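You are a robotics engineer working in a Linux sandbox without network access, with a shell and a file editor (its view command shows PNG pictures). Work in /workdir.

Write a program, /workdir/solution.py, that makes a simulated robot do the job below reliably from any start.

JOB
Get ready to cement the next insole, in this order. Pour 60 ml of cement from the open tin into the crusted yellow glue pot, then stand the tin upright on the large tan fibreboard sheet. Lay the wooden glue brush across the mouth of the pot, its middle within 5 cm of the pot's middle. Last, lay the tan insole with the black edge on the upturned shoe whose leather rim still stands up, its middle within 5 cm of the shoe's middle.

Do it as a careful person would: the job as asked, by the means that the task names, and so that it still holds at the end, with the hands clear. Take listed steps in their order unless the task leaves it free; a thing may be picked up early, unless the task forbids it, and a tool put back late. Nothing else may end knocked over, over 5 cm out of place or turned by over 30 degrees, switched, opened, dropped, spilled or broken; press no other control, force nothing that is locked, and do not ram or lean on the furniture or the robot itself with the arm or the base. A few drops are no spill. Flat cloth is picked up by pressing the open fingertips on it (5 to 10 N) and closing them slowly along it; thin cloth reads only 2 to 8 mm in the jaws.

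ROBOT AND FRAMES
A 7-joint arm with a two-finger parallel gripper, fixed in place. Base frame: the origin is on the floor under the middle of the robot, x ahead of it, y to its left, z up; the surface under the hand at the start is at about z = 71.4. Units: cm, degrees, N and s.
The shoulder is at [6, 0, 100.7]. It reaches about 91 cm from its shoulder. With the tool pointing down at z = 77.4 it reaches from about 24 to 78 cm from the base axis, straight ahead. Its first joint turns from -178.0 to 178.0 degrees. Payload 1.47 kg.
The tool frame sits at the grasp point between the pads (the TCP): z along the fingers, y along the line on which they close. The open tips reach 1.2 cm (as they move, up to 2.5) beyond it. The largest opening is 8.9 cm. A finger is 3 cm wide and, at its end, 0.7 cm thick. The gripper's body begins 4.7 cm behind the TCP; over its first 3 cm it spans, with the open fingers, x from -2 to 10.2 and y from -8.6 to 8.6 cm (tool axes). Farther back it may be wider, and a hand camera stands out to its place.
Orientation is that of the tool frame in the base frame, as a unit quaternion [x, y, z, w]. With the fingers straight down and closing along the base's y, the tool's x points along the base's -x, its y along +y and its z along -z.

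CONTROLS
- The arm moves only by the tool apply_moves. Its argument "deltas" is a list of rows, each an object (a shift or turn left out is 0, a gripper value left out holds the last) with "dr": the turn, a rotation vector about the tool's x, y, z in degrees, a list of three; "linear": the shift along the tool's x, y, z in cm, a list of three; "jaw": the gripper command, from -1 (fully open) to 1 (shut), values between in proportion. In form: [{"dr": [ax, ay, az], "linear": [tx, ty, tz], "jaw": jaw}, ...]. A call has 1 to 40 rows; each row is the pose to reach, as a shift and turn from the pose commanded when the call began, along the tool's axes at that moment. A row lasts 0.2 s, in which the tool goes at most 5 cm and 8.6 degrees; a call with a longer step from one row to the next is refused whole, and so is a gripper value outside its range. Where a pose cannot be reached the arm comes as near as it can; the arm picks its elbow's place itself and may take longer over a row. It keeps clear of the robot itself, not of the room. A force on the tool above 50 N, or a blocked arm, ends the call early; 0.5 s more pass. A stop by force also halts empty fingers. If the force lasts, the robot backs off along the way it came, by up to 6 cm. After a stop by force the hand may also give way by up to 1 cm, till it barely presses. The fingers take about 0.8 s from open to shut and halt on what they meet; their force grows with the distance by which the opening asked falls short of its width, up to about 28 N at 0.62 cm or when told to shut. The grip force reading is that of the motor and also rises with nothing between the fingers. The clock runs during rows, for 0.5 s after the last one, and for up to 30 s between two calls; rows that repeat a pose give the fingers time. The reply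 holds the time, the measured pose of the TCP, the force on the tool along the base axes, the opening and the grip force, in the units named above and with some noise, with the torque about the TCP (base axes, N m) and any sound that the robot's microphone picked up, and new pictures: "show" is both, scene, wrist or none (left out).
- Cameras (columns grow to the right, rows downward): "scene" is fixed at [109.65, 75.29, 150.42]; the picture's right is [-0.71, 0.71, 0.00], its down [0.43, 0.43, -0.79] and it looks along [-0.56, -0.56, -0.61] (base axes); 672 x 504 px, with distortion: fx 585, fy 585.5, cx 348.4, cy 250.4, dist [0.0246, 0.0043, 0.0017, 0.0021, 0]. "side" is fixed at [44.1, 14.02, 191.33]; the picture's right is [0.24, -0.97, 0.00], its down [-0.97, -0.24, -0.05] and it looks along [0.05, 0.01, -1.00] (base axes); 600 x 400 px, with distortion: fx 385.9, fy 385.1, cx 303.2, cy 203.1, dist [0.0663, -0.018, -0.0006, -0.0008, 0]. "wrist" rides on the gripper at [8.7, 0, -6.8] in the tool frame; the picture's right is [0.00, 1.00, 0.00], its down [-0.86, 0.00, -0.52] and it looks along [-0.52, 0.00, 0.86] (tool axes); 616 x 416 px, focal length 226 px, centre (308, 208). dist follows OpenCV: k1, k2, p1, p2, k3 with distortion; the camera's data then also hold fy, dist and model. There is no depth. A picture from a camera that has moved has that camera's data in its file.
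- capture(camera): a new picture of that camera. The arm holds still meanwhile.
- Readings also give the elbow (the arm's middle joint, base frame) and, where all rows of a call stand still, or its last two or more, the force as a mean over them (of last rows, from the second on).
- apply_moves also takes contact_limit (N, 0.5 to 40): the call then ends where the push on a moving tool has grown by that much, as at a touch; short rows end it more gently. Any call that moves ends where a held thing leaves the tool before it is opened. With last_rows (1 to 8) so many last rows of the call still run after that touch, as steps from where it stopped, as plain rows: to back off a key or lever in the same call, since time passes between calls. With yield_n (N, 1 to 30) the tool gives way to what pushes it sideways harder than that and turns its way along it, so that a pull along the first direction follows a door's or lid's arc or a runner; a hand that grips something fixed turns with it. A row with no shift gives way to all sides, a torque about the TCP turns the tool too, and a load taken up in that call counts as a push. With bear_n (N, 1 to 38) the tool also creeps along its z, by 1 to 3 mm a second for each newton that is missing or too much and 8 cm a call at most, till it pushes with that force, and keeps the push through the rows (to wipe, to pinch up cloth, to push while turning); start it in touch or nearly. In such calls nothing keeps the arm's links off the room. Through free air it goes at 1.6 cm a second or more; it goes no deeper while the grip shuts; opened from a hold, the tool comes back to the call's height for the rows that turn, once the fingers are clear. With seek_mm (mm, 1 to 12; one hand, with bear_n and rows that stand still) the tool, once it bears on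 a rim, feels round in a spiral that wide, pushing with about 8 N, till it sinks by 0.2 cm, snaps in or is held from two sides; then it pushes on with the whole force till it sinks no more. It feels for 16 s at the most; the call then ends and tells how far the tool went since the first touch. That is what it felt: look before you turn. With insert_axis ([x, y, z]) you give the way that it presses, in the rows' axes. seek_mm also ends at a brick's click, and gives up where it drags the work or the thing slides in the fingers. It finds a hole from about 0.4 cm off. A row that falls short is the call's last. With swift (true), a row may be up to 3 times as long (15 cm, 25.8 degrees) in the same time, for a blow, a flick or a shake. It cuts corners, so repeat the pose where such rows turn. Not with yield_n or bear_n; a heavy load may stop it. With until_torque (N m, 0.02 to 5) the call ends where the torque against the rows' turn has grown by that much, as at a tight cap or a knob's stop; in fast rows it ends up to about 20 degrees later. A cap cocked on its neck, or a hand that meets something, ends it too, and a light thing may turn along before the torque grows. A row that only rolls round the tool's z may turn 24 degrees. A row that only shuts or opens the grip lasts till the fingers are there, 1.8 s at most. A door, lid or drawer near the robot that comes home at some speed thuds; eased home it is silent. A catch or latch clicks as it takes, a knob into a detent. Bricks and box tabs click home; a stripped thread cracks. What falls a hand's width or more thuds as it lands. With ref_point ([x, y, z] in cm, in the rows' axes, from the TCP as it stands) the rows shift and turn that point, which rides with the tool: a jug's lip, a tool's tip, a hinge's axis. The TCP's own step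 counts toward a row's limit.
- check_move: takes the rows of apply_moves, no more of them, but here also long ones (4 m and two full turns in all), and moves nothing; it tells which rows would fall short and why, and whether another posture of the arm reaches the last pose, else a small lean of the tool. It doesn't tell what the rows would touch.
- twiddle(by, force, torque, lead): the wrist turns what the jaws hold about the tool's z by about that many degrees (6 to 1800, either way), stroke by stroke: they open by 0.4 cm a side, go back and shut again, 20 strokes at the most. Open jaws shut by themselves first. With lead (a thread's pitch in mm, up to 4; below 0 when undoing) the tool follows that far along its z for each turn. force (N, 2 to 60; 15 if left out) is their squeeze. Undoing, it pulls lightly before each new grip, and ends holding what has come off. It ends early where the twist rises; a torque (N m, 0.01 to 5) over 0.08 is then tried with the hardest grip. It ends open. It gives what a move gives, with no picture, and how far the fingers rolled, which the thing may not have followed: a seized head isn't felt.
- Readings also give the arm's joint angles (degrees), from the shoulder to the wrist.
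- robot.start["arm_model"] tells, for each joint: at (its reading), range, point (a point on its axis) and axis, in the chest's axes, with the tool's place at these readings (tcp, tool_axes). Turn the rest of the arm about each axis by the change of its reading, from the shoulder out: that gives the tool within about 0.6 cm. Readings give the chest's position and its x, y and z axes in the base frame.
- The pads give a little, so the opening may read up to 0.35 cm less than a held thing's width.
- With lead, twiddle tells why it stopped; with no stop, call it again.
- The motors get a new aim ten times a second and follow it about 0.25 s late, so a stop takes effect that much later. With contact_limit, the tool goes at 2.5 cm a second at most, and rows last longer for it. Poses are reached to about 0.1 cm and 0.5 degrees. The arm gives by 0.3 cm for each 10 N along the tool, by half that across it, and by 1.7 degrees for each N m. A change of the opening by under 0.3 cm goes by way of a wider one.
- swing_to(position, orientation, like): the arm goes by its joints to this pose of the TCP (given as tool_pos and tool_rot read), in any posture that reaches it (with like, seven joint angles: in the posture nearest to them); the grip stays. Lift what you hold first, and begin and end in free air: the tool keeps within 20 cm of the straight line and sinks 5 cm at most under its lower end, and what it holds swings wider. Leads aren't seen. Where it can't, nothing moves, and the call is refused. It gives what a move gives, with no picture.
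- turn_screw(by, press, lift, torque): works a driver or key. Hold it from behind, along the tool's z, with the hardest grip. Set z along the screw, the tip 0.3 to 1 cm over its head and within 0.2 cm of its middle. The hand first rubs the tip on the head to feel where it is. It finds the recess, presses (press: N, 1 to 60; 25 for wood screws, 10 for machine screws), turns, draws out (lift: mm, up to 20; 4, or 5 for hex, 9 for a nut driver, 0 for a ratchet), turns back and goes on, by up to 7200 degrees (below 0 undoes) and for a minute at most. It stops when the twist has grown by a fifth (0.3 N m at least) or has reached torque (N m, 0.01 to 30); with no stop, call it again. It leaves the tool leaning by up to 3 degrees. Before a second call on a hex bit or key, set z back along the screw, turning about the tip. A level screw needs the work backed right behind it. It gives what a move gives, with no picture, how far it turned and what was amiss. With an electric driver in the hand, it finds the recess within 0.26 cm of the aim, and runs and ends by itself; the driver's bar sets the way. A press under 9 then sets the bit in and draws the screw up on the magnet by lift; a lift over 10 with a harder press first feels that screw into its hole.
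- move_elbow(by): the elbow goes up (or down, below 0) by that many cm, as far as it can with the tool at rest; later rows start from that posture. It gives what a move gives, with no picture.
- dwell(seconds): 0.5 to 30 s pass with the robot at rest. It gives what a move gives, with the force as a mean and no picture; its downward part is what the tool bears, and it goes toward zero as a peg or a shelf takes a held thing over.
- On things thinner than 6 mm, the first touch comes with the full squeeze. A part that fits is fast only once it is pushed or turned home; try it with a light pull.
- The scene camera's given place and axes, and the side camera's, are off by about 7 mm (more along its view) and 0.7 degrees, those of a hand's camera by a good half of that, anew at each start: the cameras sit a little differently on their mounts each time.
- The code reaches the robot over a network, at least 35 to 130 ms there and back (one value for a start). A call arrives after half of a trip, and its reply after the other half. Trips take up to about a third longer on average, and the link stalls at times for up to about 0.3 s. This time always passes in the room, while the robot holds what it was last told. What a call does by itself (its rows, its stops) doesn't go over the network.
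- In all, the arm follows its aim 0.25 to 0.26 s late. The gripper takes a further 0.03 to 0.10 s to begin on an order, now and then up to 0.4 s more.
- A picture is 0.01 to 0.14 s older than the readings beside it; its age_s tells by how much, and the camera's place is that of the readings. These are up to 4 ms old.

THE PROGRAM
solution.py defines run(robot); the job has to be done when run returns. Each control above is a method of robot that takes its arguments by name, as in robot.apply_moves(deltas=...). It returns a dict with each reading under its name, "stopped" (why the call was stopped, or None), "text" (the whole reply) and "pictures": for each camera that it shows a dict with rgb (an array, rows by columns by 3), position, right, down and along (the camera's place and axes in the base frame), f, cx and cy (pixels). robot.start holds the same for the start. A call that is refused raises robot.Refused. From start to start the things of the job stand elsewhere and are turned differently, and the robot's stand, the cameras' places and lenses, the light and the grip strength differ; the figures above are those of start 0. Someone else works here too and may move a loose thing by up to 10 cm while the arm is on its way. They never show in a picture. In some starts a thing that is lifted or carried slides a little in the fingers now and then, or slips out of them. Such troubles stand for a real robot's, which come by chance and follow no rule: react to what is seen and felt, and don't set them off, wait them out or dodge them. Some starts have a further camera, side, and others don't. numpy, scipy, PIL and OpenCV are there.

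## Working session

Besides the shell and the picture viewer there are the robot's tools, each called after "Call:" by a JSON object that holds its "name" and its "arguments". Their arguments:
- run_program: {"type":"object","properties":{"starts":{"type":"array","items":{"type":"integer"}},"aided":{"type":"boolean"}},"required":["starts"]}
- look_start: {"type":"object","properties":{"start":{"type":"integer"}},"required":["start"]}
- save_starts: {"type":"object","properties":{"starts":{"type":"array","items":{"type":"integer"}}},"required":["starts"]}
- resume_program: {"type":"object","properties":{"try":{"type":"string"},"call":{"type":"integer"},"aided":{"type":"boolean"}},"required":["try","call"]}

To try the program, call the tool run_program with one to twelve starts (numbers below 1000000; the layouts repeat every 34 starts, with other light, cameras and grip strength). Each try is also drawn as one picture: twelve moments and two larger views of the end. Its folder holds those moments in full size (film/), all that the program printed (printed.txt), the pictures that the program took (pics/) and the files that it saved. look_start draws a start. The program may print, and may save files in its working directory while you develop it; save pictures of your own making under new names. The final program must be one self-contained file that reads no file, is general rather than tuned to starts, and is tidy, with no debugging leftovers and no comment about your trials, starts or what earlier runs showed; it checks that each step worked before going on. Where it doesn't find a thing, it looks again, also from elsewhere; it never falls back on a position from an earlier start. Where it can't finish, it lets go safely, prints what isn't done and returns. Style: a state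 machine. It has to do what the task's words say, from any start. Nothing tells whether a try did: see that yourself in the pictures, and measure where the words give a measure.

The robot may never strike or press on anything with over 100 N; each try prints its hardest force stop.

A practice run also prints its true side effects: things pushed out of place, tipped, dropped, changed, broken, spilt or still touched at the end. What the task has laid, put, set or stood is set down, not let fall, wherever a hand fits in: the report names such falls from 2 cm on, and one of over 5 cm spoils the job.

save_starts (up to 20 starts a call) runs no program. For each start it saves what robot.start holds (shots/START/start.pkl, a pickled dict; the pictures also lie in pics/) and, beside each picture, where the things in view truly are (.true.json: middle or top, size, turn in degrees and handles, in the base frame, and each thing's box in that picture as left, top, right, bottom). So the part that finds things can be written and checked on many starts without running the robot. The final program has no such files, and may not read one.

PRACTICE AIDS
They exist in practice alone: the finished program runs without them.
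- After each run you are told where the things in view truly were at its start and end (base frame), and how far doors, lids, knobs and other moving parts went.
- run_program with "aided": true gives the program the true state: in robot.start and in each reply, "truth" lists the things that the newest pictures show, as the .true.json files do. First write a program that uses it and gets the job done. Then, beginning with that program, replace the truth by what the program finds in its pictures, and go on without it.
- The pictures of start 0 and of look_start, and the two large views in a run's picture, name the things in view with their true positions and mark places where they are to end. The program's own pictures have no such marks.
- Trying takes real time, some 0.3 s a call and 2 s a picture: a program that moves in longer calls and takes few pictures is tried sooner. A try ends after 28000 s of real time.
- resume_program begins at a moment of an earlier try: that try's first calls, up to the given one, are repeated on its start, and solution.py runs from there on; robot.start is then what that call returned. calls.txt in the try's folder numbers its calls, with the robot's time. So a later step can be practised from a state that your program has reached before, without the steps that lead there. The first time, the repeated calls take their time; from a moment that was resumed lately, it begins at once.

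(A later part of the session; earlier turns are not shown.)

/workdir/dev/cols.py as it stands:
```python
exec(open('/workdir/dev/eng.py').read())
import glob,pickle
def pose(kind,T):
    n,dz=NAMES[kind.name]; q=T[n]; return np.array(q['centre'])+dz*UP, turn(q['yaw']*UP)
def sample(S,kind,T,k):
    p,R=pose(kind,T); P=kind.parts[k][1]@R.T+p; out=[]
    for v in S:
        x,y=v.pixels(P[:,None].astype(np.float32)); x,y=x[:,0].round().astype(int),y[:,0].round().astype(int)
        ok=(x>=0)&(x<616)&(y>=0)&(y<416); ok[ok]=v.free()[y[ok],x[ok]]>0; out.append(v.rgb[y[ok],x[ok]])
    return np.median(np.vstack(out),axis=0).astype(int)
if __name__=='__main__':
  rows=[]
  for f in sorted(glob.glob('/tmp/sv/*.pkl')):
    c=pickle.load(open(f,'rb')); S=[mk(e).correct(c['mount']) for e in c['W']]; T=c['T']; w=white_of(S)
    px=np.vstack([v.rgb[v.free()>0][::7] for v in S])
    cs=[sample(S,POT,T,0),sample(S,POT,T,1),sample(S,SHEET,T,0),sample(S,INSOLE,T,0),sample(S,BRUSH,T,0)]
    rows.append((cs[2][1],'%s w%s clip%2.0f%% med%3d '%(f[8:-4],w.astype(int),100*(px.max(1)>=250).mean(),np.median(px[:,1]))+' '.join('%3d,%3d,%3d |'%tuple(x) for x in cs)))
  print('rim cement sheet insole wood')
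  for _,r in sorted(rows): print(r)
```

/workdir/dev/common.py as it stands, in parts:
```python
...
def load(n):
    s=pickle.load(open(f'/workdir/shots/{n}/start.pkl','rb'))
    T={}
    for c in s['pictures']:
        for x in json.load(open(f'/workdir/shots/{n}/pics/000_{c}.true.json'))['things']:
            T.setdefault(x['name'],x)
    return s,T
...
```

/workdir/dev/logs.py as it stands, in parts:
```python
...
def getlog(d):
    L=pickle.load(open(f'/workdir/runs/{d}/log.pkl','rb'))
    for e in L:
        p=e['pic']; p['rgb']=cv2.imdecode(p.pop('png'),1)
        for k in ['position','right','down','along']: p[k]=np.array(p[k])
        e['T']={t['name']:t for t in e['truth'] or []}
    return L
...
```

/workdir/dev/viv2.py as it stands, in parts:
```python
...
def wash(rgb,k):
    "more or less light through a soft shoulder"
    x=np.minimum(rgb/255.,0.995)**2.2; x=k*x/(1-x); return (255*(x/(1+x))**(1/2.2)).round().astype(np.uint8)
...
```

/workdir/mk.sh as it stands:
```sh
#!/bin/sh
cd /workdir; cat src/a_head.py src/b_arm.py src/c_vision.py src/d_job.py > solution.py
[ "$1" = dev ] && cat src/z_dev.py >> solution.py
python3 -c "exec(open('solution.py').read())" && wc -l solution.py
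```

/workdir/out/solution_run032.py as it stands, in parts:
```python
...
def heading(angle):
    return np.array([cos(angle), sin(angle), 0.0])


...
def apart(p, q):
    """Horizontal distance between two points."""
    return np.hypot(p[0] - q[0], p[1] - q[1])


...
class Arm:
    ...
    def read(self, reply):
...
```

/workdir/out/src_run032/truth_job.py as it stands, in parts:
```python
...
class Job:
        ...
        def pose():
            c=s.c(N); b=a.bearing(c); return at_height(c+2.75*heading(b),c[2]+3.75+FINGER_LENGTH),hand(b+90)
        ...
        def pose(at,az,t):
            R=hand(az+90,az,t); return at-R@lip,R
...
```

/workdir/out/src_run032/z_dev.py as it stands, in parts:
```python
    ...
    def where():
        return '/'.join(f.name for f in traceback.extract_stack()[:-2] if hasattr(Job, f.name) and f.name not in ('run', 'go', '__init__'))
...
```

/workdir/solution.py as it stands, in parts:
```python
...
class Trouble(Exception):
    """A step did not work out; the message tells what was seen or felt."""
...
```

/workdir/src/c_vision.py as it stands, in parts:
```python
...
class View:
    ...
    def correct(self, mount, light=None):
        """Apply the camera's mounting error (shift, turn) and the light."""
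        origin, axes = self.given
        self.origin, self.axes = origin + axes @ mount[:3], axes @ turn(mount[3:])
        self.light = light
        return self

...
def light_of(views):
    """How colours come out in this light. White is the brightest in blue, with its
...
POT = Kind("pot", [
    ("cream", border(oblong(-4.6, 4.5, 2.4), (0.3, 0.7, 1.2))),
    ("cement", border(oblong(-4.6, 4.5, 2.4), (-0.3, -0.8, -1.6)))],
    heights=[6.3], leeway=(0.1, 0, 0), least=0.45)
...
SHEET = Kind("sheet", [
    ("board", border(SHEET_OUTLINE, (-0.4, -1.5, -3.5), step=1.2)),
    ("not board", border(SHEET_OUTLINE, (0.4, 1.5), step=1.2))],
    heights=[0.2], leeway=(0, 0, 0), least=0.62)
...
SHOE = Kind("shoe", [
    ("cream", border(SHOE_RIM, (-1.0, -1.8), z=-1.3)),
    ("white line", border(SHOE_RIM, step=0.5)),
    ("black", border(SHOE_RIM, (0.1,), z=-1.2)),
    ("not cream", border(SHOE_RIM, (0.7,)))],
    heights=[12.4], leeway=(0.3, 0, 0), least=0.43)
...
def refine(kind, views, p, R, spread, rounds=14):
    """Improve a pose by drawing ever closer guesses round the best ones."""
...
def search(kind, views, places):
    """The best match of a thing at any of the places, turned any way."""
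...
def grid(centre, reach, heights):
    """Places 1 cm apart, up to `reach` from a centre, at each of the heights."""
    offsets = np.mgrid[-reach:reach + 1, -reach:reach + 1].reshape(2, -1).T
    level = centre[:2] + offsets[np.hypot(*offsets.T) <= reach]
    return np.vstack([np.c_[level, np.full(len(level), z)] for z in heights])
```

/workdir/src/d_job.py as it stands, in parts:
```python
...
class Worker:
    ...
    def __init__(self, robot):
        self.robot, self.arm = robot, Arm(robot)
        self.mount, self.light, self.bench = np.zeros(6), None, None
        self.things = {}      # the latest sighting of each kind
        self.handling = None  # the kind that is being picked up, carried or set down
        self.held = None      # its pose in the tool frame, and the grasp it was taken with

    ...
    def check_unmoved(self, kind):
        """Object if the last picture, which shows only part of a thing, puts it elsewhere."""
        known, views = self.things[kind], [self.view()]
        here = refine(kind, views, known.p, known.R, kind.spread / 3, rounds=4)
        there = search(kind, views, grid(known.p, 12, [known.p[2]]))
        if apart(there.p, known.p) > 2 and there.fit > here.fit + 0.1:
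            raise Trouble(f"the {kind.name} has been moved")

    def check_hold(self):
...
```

Call:
{"name": "run_program", "arguments": {"starts": [3089,146,141], "aided": false}}

```text
start 3089: the program ran to its end; ended at 1664 s after 135 calls; force stops 0; side effects: none; picture: runs/033_start3089/film.png
truly, at the start (base frame, cm): cement tin middle [46.0, -3.2, 77.5], turned -83.0 degrees; yellow glue pot middle [47.5, 48.3, 75.3], turned -120.0 degrees; tan fibreboard sheet middle [49.5, 65.6, 72.1], turned -90.0 degrees; glue brush middle [40.9, 14.4, 72.4], turned -90.0 degrees; leather-backed tan insole middle [56.6, 20.0, 75.3], turned -75.0 degrees; cemented black shoe middle [80.0, 3.0, 78.4], turned 90.0 degrees; fibreboard chip middle [48.1, 3.4, 72.1], turned -90.0 degrees; left stove knob middle [15.7, -23.9, 81.5], turned to 0.0 degrees (shut 0.0, open 150.0); lasting pincers middle [59.7, -1.9, 72.7], turned 82.0 degrees; fibreboard sliver middle [51.7, 9.9, 72.1], turned -90.0 degrees; lasting pincers handle middle [61.1, -0.7, 72.6], turned to 3.9 degrees (shut 0.0, open 32.0); short fibreboard strip middle [56.7, 9.3, 72.1], turned -90.0 degrees; tack pulling nippers middle [53.0, -28.8, 72.7], turned 95.0 degrees; tack pulling nippers handle middle [54.2, -27.3, 72.6], turned to 4.0 degrees (shut 0.0, open 32.0)
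truly, at the end (base frame, cm): cement tin middle [47.9, 63.1, 77.7], turned 161.0 degrees; yellow glue pot middle [47.5, 48.3, 75.3], turned -120.0 degrees; tan fibreboard sheet middle [49.5, 65.6, 72.1], turned -90.0 degrees; glue brush middle [46.4, 49.2, 79.0], turned -46.0 degrees; leather-backed tan insole middle [80.4, 2.9, 84.9], turned 88.0 degrees; cemented black shoe middle [80.0, 3.0, 78.4], turned 90.0 degrees; cemented shoe right side margin middle [76.1, 8.1, 83.8], turned to 72.0 degrees (shut 0.0, open 72.0); cemented shoe right waist margin middle [77.6, 1.1, 83.6], turned to 71.9 degrees (shut 0.0, open 72.0); cemented shoe right quarter margin middle [77.2, -5.4, 83.6], turned to 71.5 degrees (shut 0.0, open 72.0); cemented shoe right toe margin middle [76.7, 14.0, 83.9], turned to 72.0 degrees (shut 0.0, open 72.0); cemented shoe left waist margin middle [83.3, 1.1, 83.6], turned to 72.0 degrees (shut 0.0, open 72.0); cemented shoe right heel corner margin middle [77.6, -9.5, 83.6], turned to 72.0 degrees (shut 0.0, open 72.0); cemented shoe left side margin middle [84.2, 8.1, 83.8], turned to 71.9 degrees (shut 0.0, open 72.0); cemented shoe left quarter margin middle [83.0, -5.4, 83.6], turned to 72.0 degrees (shut 0.0, open 72.0); cemented shoe heel back margin middle [80.0, -11.0, 83.6], turned to 72.0 degrees (shut 0.0, open 72.0); cemented shoe toe tip margin middle [79.7, 16.9, 83.9], turned to 72.0 degrees (shut 0.0, open 72.0)
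truly, parts that move: left stove knob turns from 0 (shut) to 150 (open) degrees: 0 at the start, 0 to 0 on the way, 0 at the end; lasting pincers handle turns from 0 (shut) to 32 (open) degrees: 3.9 at the start, 3.9 to 3.9 on the way, 3.9 at the end; tack pulling nippers handle turns from 0 (shut) to 32 (open) degrees: 4 at the start, 4 to 4 on the way, 4 at the end; cemented shoe right quarter margin turns from 0 (shut) to 72 (open) degrees: 72 at the start, 71.5 to 72 on the way, 71.5 at the end; lighter button slides from 0 (shut) to 4 (open) mm: -0 at the start, -0 to -0 on the way, -0 at the end; cemented shoe right side margin turns from 0 (shut) to 72 (open) degrees: 72 at the start, 72 to 72 on the way, 72 at the end; cemented shoe right heel corner margin turns from 0 (shut) to 72 (open) degrees: 72 at the start, 72 to 72 on the way, 72 at the end; cemented shoe right waist margin turns from 0 (shut) to 72 (open) degrees: 72 at the start, 71.9 to 72 on the way, 71.9 at the end
Done; about 59 ml were poured.

start 146: the program ran to its end; ended at 1306 s after 127 calls; force stops 0; side effects: none; picture: runs/033_start146/film.png
truly, at the start (base frame, cm): cement tin middle [44.0, -13.6, 77.6], turned 173.0 degrees; yellow glue pot middle [47.5, 48.3, 75.3], turned -120.0 degrees; tan fibreboard sheet middle [49.5, 65.6, 72.1], turned -90.0 degrees; glue brush middle [40.9, 14.4, 72.4], turned -90.0 degrees; leather-backed tan insole middle [56.6, 20.0, 75.3], turned -75.0 degrees; cemented black shoe middle [80.0, 3.0, 78.4], turned 90.0 degrees; fibreboard chip middle [48.1, 3.4, 72.1], turned -90.0 degrees; left stove knob middle [15.7, -23.9, 81.5], turned to 0.0 degrees (shut 0.0, open 150.0); lasting pincers middle [59.7, -1.9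, 72.7], turned 82.0 degrees; lasting pincers handle middle [61.1, -0.7, 72.6], turned to 3.9 degrees (shut 0.0, open 32.0); fibreboard sliver middle [51.7, 9.9, 72.1], turned -90.0 degrees; tack pulling nippers middle [53.0, -28.8, 72.7], turned 95.0 degrees; tack pulling nippers handle middle [54.2, -27.3, 72.6], turned to 4.0 degrees (shut 0.0, open 32.0)
truly, at the end (base frame, cm): cement tin middle [47.7, 63.3, 77.7], turned 71.0 degrees; yellow glue pot middle [47.5, 48.3, 75.3], turned -120.0 degrees; tan fibreboard sheet middle [49.5, 65.6, 72.1], turned -90.0 degrees; glue brush middle [46.7, 49.3, 79.0], turned -47.0 degrees; leather-backed tan insole middle [80.4, 2.9, 84.9], turned 88.0 degrees; cemented black shoe middle [80.0, 3.0, 78.4], turned 90.0 degrees; cemented shoe right side margin middle [76.1, 8.1, 83.8], turned to 72.0 degrees (shut 0.0, open 72.0); cemented shoe right waist margin middle [77.6, 1.1, 83.6], turned to 71.7 degrees (shut 0.0, open 72.0); cemented shoe right quarter margin middle [77.2, -5.4, 83.6], turned to 72.0 degrees (shut 0.0, open 72.0); cemented shoe right toe margin middle [76.7, 14.0, 83.9], turned to 72.0 degrees (shut 0.0, open 72.0); cemented shoe right heel corner margin middle [77.6, -9.5, 83.6], turned to 72.0 degrees (shut 0.0, open 72.0); cemented shoe left waist margin middle [83.3, 1.1, 83.6], turned to 72.0 degrees (shut 0.0, open 72.0); cemented shoe left quarter margin middle [83.0, -5.4, 83.6], turned to 71.7 degrees (shut 0.0, open 72.0); cemented shoe left side margin middle [84.2, 8.1, 83.8], turned to 72.1 degrees (shut 0.0, open 72.0); cemented shoe heel back margin middle [80.0, -11.0, 83.6], turned to 72.0 degrees (shut 0.0, open 72.0); cemented shoe toe tip margin middle [79.7, 16.9, 83.9], turned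 to 72.0 degrees (shut 0.0, open 72.0)
truly, parts that move: left stove knob turns from 0 (shut) to 150 (open) degrees: 0 at the start, 0 to 0 on the way, 0 at the end; lasting pincers handle turns from 0 (shut) to 32 (open) degrees: 3.9 at the start, 3.8 to 3.9 on the way, 3.8 at the end; tack pulling nippers handle turns from 0 (shut) to 32 (open) degrees: 4 at the start, 4 to 4 on the way, 4 at the end; cemented shoe right quarter margin turns from 0 (shut) to 72 (open) degrees: 72 at the start, 72 to 72 on the way, 72 at the end; cemented shoe right heel corner margin turns from 0 (shut) to 72 (open) degrees: 72 at the start, 72 to 72 on the way, 72 at the end; lighter button slides from 0 (shut) to 4 (open) mm: -0 at the start, -0 to -0 on the way, -0 at the end; cemented shoe right side margin turns from 0 (shut) to 72 (open) degrees: 72 at the start, 72 to 72 on the way, 72 at the end; cemented shoe right waist margin turns from 0 (shut) to 72 (open) degrees: 72 at the start, 71.7 to 72 on the way, 71.7 at the end
stand_tin: the sheet has been moved
Done; about 59 ml were poured.

start 141: the program ran to its end; ended at 967 s after 102 calls; force stops 0; side effects: none; picture: runs/033_start141/film.png
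truly, at the start (base frame, cm): cement tin middle [53.7, -18.0, 77.5], turned 0.0 degrees; yellow glue pot middle [52.5, 43.3, 75.3], turned -120.0 degrees; tan fibreboard sheet middle [54.5, 60.6, 72.1], turned -90.0 degrees; glue brush middle [45.9, 9.4, 72.4], turned -90.0 degrees; leather-backed tan insole middle [61.6, 15.0, 75.3], turned -75.0 degrees; cemented black shoe middle [85.0, -2.0, 78.4], turned 90.0 degrees; left stove knob middle [20.7, -28.9, 81.5], turned to 0.0 degrees (shut 0.0, open 150.0); fibreboard chip middle [53.1, -1.6, 72.1], turned -90.0 degrees; fibreboard sliver middle [56.7, 4.9, 72.1], turned -90.0 degrees; lasting pincers middle [64.7, -6.9, 72.7], turned 82.0 degrees; short fibreboard strip middle [61.7, 4.3, 72.1], turned -90.0 degrees; curved fibreboard strip middle [50.3, 15.4, 72.2], turned -90.0 degrees; lasting pincers handle middle [66.1, -5.7, 72.6], turned to 3.9 degrees (shut 0.0, open 32.0); packet of tacks middle [58.8, 12.0, 72.3], turned -62.0 degrees
truly, at the end (base frame, cm): cement tin middle [52.7, 58.3, 77.7], turned -111.0 degrees; yellow glue pot middle [52.5, 43.3, 75.3], turned -120.0 degrees; tan fibreboard sheet middle [54.5, 60.6, 72.1], turned -90.0 degrees; glue brush middle [51.8, 44.1, 79.0], turned -48.0 degrees; leather-backed tan insole middle [85.4, -2.0, 84.9], turned 89.0 degrees; cemented black shoe middle [85.0, -2.0, 78.4], turned 90.0 degrees; cemented shoe right side margin middle [81.1, 3.1, 83.8], turned to 72.5 degrees (shut 0.0, open 72.0); cemented shoe right waist margin middle [82.6, -3.9, 83.6], turned to 70.8 degrees (shut 0.0, open 72.0); cemented shoe right quarter margin middle [82.2, -10.4, 83.6], turned to 72.0 degrees (shut 0.0, open 72.0); cemented shoe right toe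 margin middle [81.7, 9.0, 83.9], turned to 72.0 degrees (shut 0.0, open 72.0); cemented shoe left waist margin middle [88.3, -3.9, 83.6], turned to 72.0 degrees (shut 0.0, open 72.0); cemented shoe right heel corner margin middle [82.6, -14.5, 83.6], turned to 72.0 degrees (shut 0.0, open 72.0); cemented shoe left side margin middle [89.2, 3.1, 83.8], turned to 71.9 degrees (shut 0.0, open 72.0); cemented shoe left quarter margin middle [88.0, -10.4, 83.6], turned to 72.0 degrees (shut 0.0, open 72.0); cemented shoe toe tip margin middle [84.7, 11.9, 83.9], turned to 72.0 degrees (shut 0.0, open 72.0); cemented shoe left toe margin middle [87.8, 9.0, 83.9], turned to 71.9 degrees (shut 0.0, open 72.0)
truly, parts that move: left stove knob turns from 0 (shut) to 150 (open) degrees: 0 at the start, 0 to 0 on the way, 0 at the end; lasting pincers handle turns from 0 (shut) to 32 (open) degrees: 3.9 at the start, 3.9 to 3.9 on the way, 3.9 at the end; lighter button slides from 0 (shut) to 4 (open) mm: -0 at the start, -0 to -0 on the way, -0 at the end; cemented shoe right side margin turns from 0 (shut) to 72 (open) degrees: 72 at the start, 72 to 72.5 on the way, 72.5 at the end; tack pulling nippers handle turns from 0 (shut) to 32 (open) degrees: 4 at the start, 4 to 4 on the way, 4 at the end; cemented shoe right heel corner margin turns from 0 (shut) to 72 (open) degrees: 72 at the start, 72 to 72 on the way, 72 at the end; cemented shoe right quarter margin turns from 0 (shut) to 72 (open) degrees: 72 at the start, 72 to 72 on the way, 72 at the end; cemented shoe heel back margin turns from 0 (shut) to 72 (open) degrees: 72 at the start, 72 to 72 on the way, 72 at the end
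Done; about 59 ml were poured.
```

Call:
{"name": "save_starts", "arguments": {"starts": [4000,4001,4002,4003,4004,4005,4006,4007,4008,4009,4010,4011,4012,4013,4014,4015,4016,4017,4018,4019]}}

```text
shots/4000: start.pkl, pics/000_scene.true.json, pics/000_wrist.true.json, pics/000_side.true.json
shots/4001: start.pkl, pics/000_scene.true.json, pics/000_wrist.true.json, pics/000_side.true.json
shots/4002: start.pkl, pics/000_scene.true.json, pics/000_wrist.true.json, pics/000_side.true.json
shots/4003: start.pkl, pics/000_scene.true.json, pics/000_wrist.true.json, pics/000_side.true.json
shots/4004: start.pkl, pics/000_scene.true.json, pics/000_wrist.true.json, pics/000_side.true.json
shots/4005: start.pkl, pics/000_scene.true.json, pics/000_wrist.true.json, pics/000_side.true.json
shots/4006: start.pkl, pics/000_scene.true.json, pics/000_wrist.true.json, pics/000_side.true.json
shots/4007: start.pkl, pics/000_scene.true.json, pics/000_wrist.true.json, pics/000_side.true.json
shots/4008: start.pkl, pics/000_scene.true.json, pics/000_wrist.true.json, pics/000_side.true.json
shots/4009: start.pkl, pics/000_scene.true.json, pics/000_wrist.true.json, pics/000_side.true.json
shots/4010: start.pkl, pics/000_scene.true.json, pics/000_wrist.true.json, pics/000_side.true.json
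shots/4011: start.pkl, pics/000_scene.true.json, pics/000_wrist.true.json, pics/000_side.true.json
shots/4012: start.pkl, pics/000_scene.true.json, pics/000_wrist.true.json, pics/000_side.true.json
shots/4013: start.pkl, pics/000_scene.true.json, pics/000_wrist.true.json, pics/000_side.true.json
shots/4014: start.pkl, pics/000_scene.true.json, pics/000_wrist.true.json, pics/000_side.true.json
shots/4015: start.pkl, pics/000_scene.true.json, pics/000_wrist.true.json, pics/000_side.true.json
shots/4016: start.pkl, pics/000_scene.true.json, pics/000_wrist.true.json, pics/000_side.true.json
shots/4017: start.pkl, pics/000_scene.true.json, pics/000_wrist.true.json, pics/000_side.true.json
shots/4018: start.pkl, pics/000_scene.true.json, pics/000_wrist.true.json, pics/000_side.true.json
shots/4019: start.pkl, pics/000_scene.true.json, pics/000_wrist.true.json, pics/000_side.true.json
```

```bash
cd /workdir; md5sum solution.py; export OMP_NUM_THREADS=1 OPENBLAS_NUM_THREADS=1; python3 - <<'E'
import glob,json,cv2,numpy as np
fs=sorted(glob.glob('runs/033_start146/pics/*_wrist.png'))
for i,f in enumerate(fs):
    j=json.load(open(f[:-3]+'json'))
    if 14<=i<=27: print(i,f[-13:-10],j['position'],j['along'])
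E
grep -n "check_unmoved" src/d_job.py
```

```text
2b570c2f55236cd1260c83af88186c5d  solution.py
14 056 [37.88, 47.68, 92.22] [0.7551, 0.5495, -0.3578]
15 066 [38.0, 47.86, 92.23] [0.7579, 0.5437, -0.3605]
16 075 [37.93, 47.94, 92.11] [0.7584, 0.5433, -0.3601]
17 083 [37.98, 47.85, 92.25] [0.756, 0.5468, -0.3598]
18 101 [37.9, 47.84, 92.08] [0.7547, 0.5466, -0.3629]
19 122 [42.77, 45.15, 102.69] [-0.4486, 0.2646, -0.8536]
20 123 [51.43, 52.91, 95.69] [-0.3927, 0.3361, -0.8561]
21 125 [42.75, 45.25, 102.82] [-0.446, 0.2671, -0.8543]
22 127 [51.2, 52.83, 95.67] [-0.3936, 0.3405, -0.8539]
23 132 [49.21, 50.14, 101.69] [-0.3887, 0.3462, -0.8538]
24 133 [40.85, 23.09, 95.14] [0.0003, -0.5135, -0.8581]
25 135 [40.9, 22.88, 84.73] [0.0033, -0.5194, -0.8546]
26 140 [45.43, 24.81, 92.61] [0.0083, -0.5131, -0.8582]
27 141 [33.2, 47.67, 102.81] [0.3876, -0.3326, -0.8598]
107:    def check_unmoved(self, kind):
379:            self.check_unmoved(POT)
386:                self.check_unmoved(POT)
421:        self.check_unmoved(SHEET)
478:        self.check_unmoved(POT)
537:        self.check_unmoved(SHOE)
```

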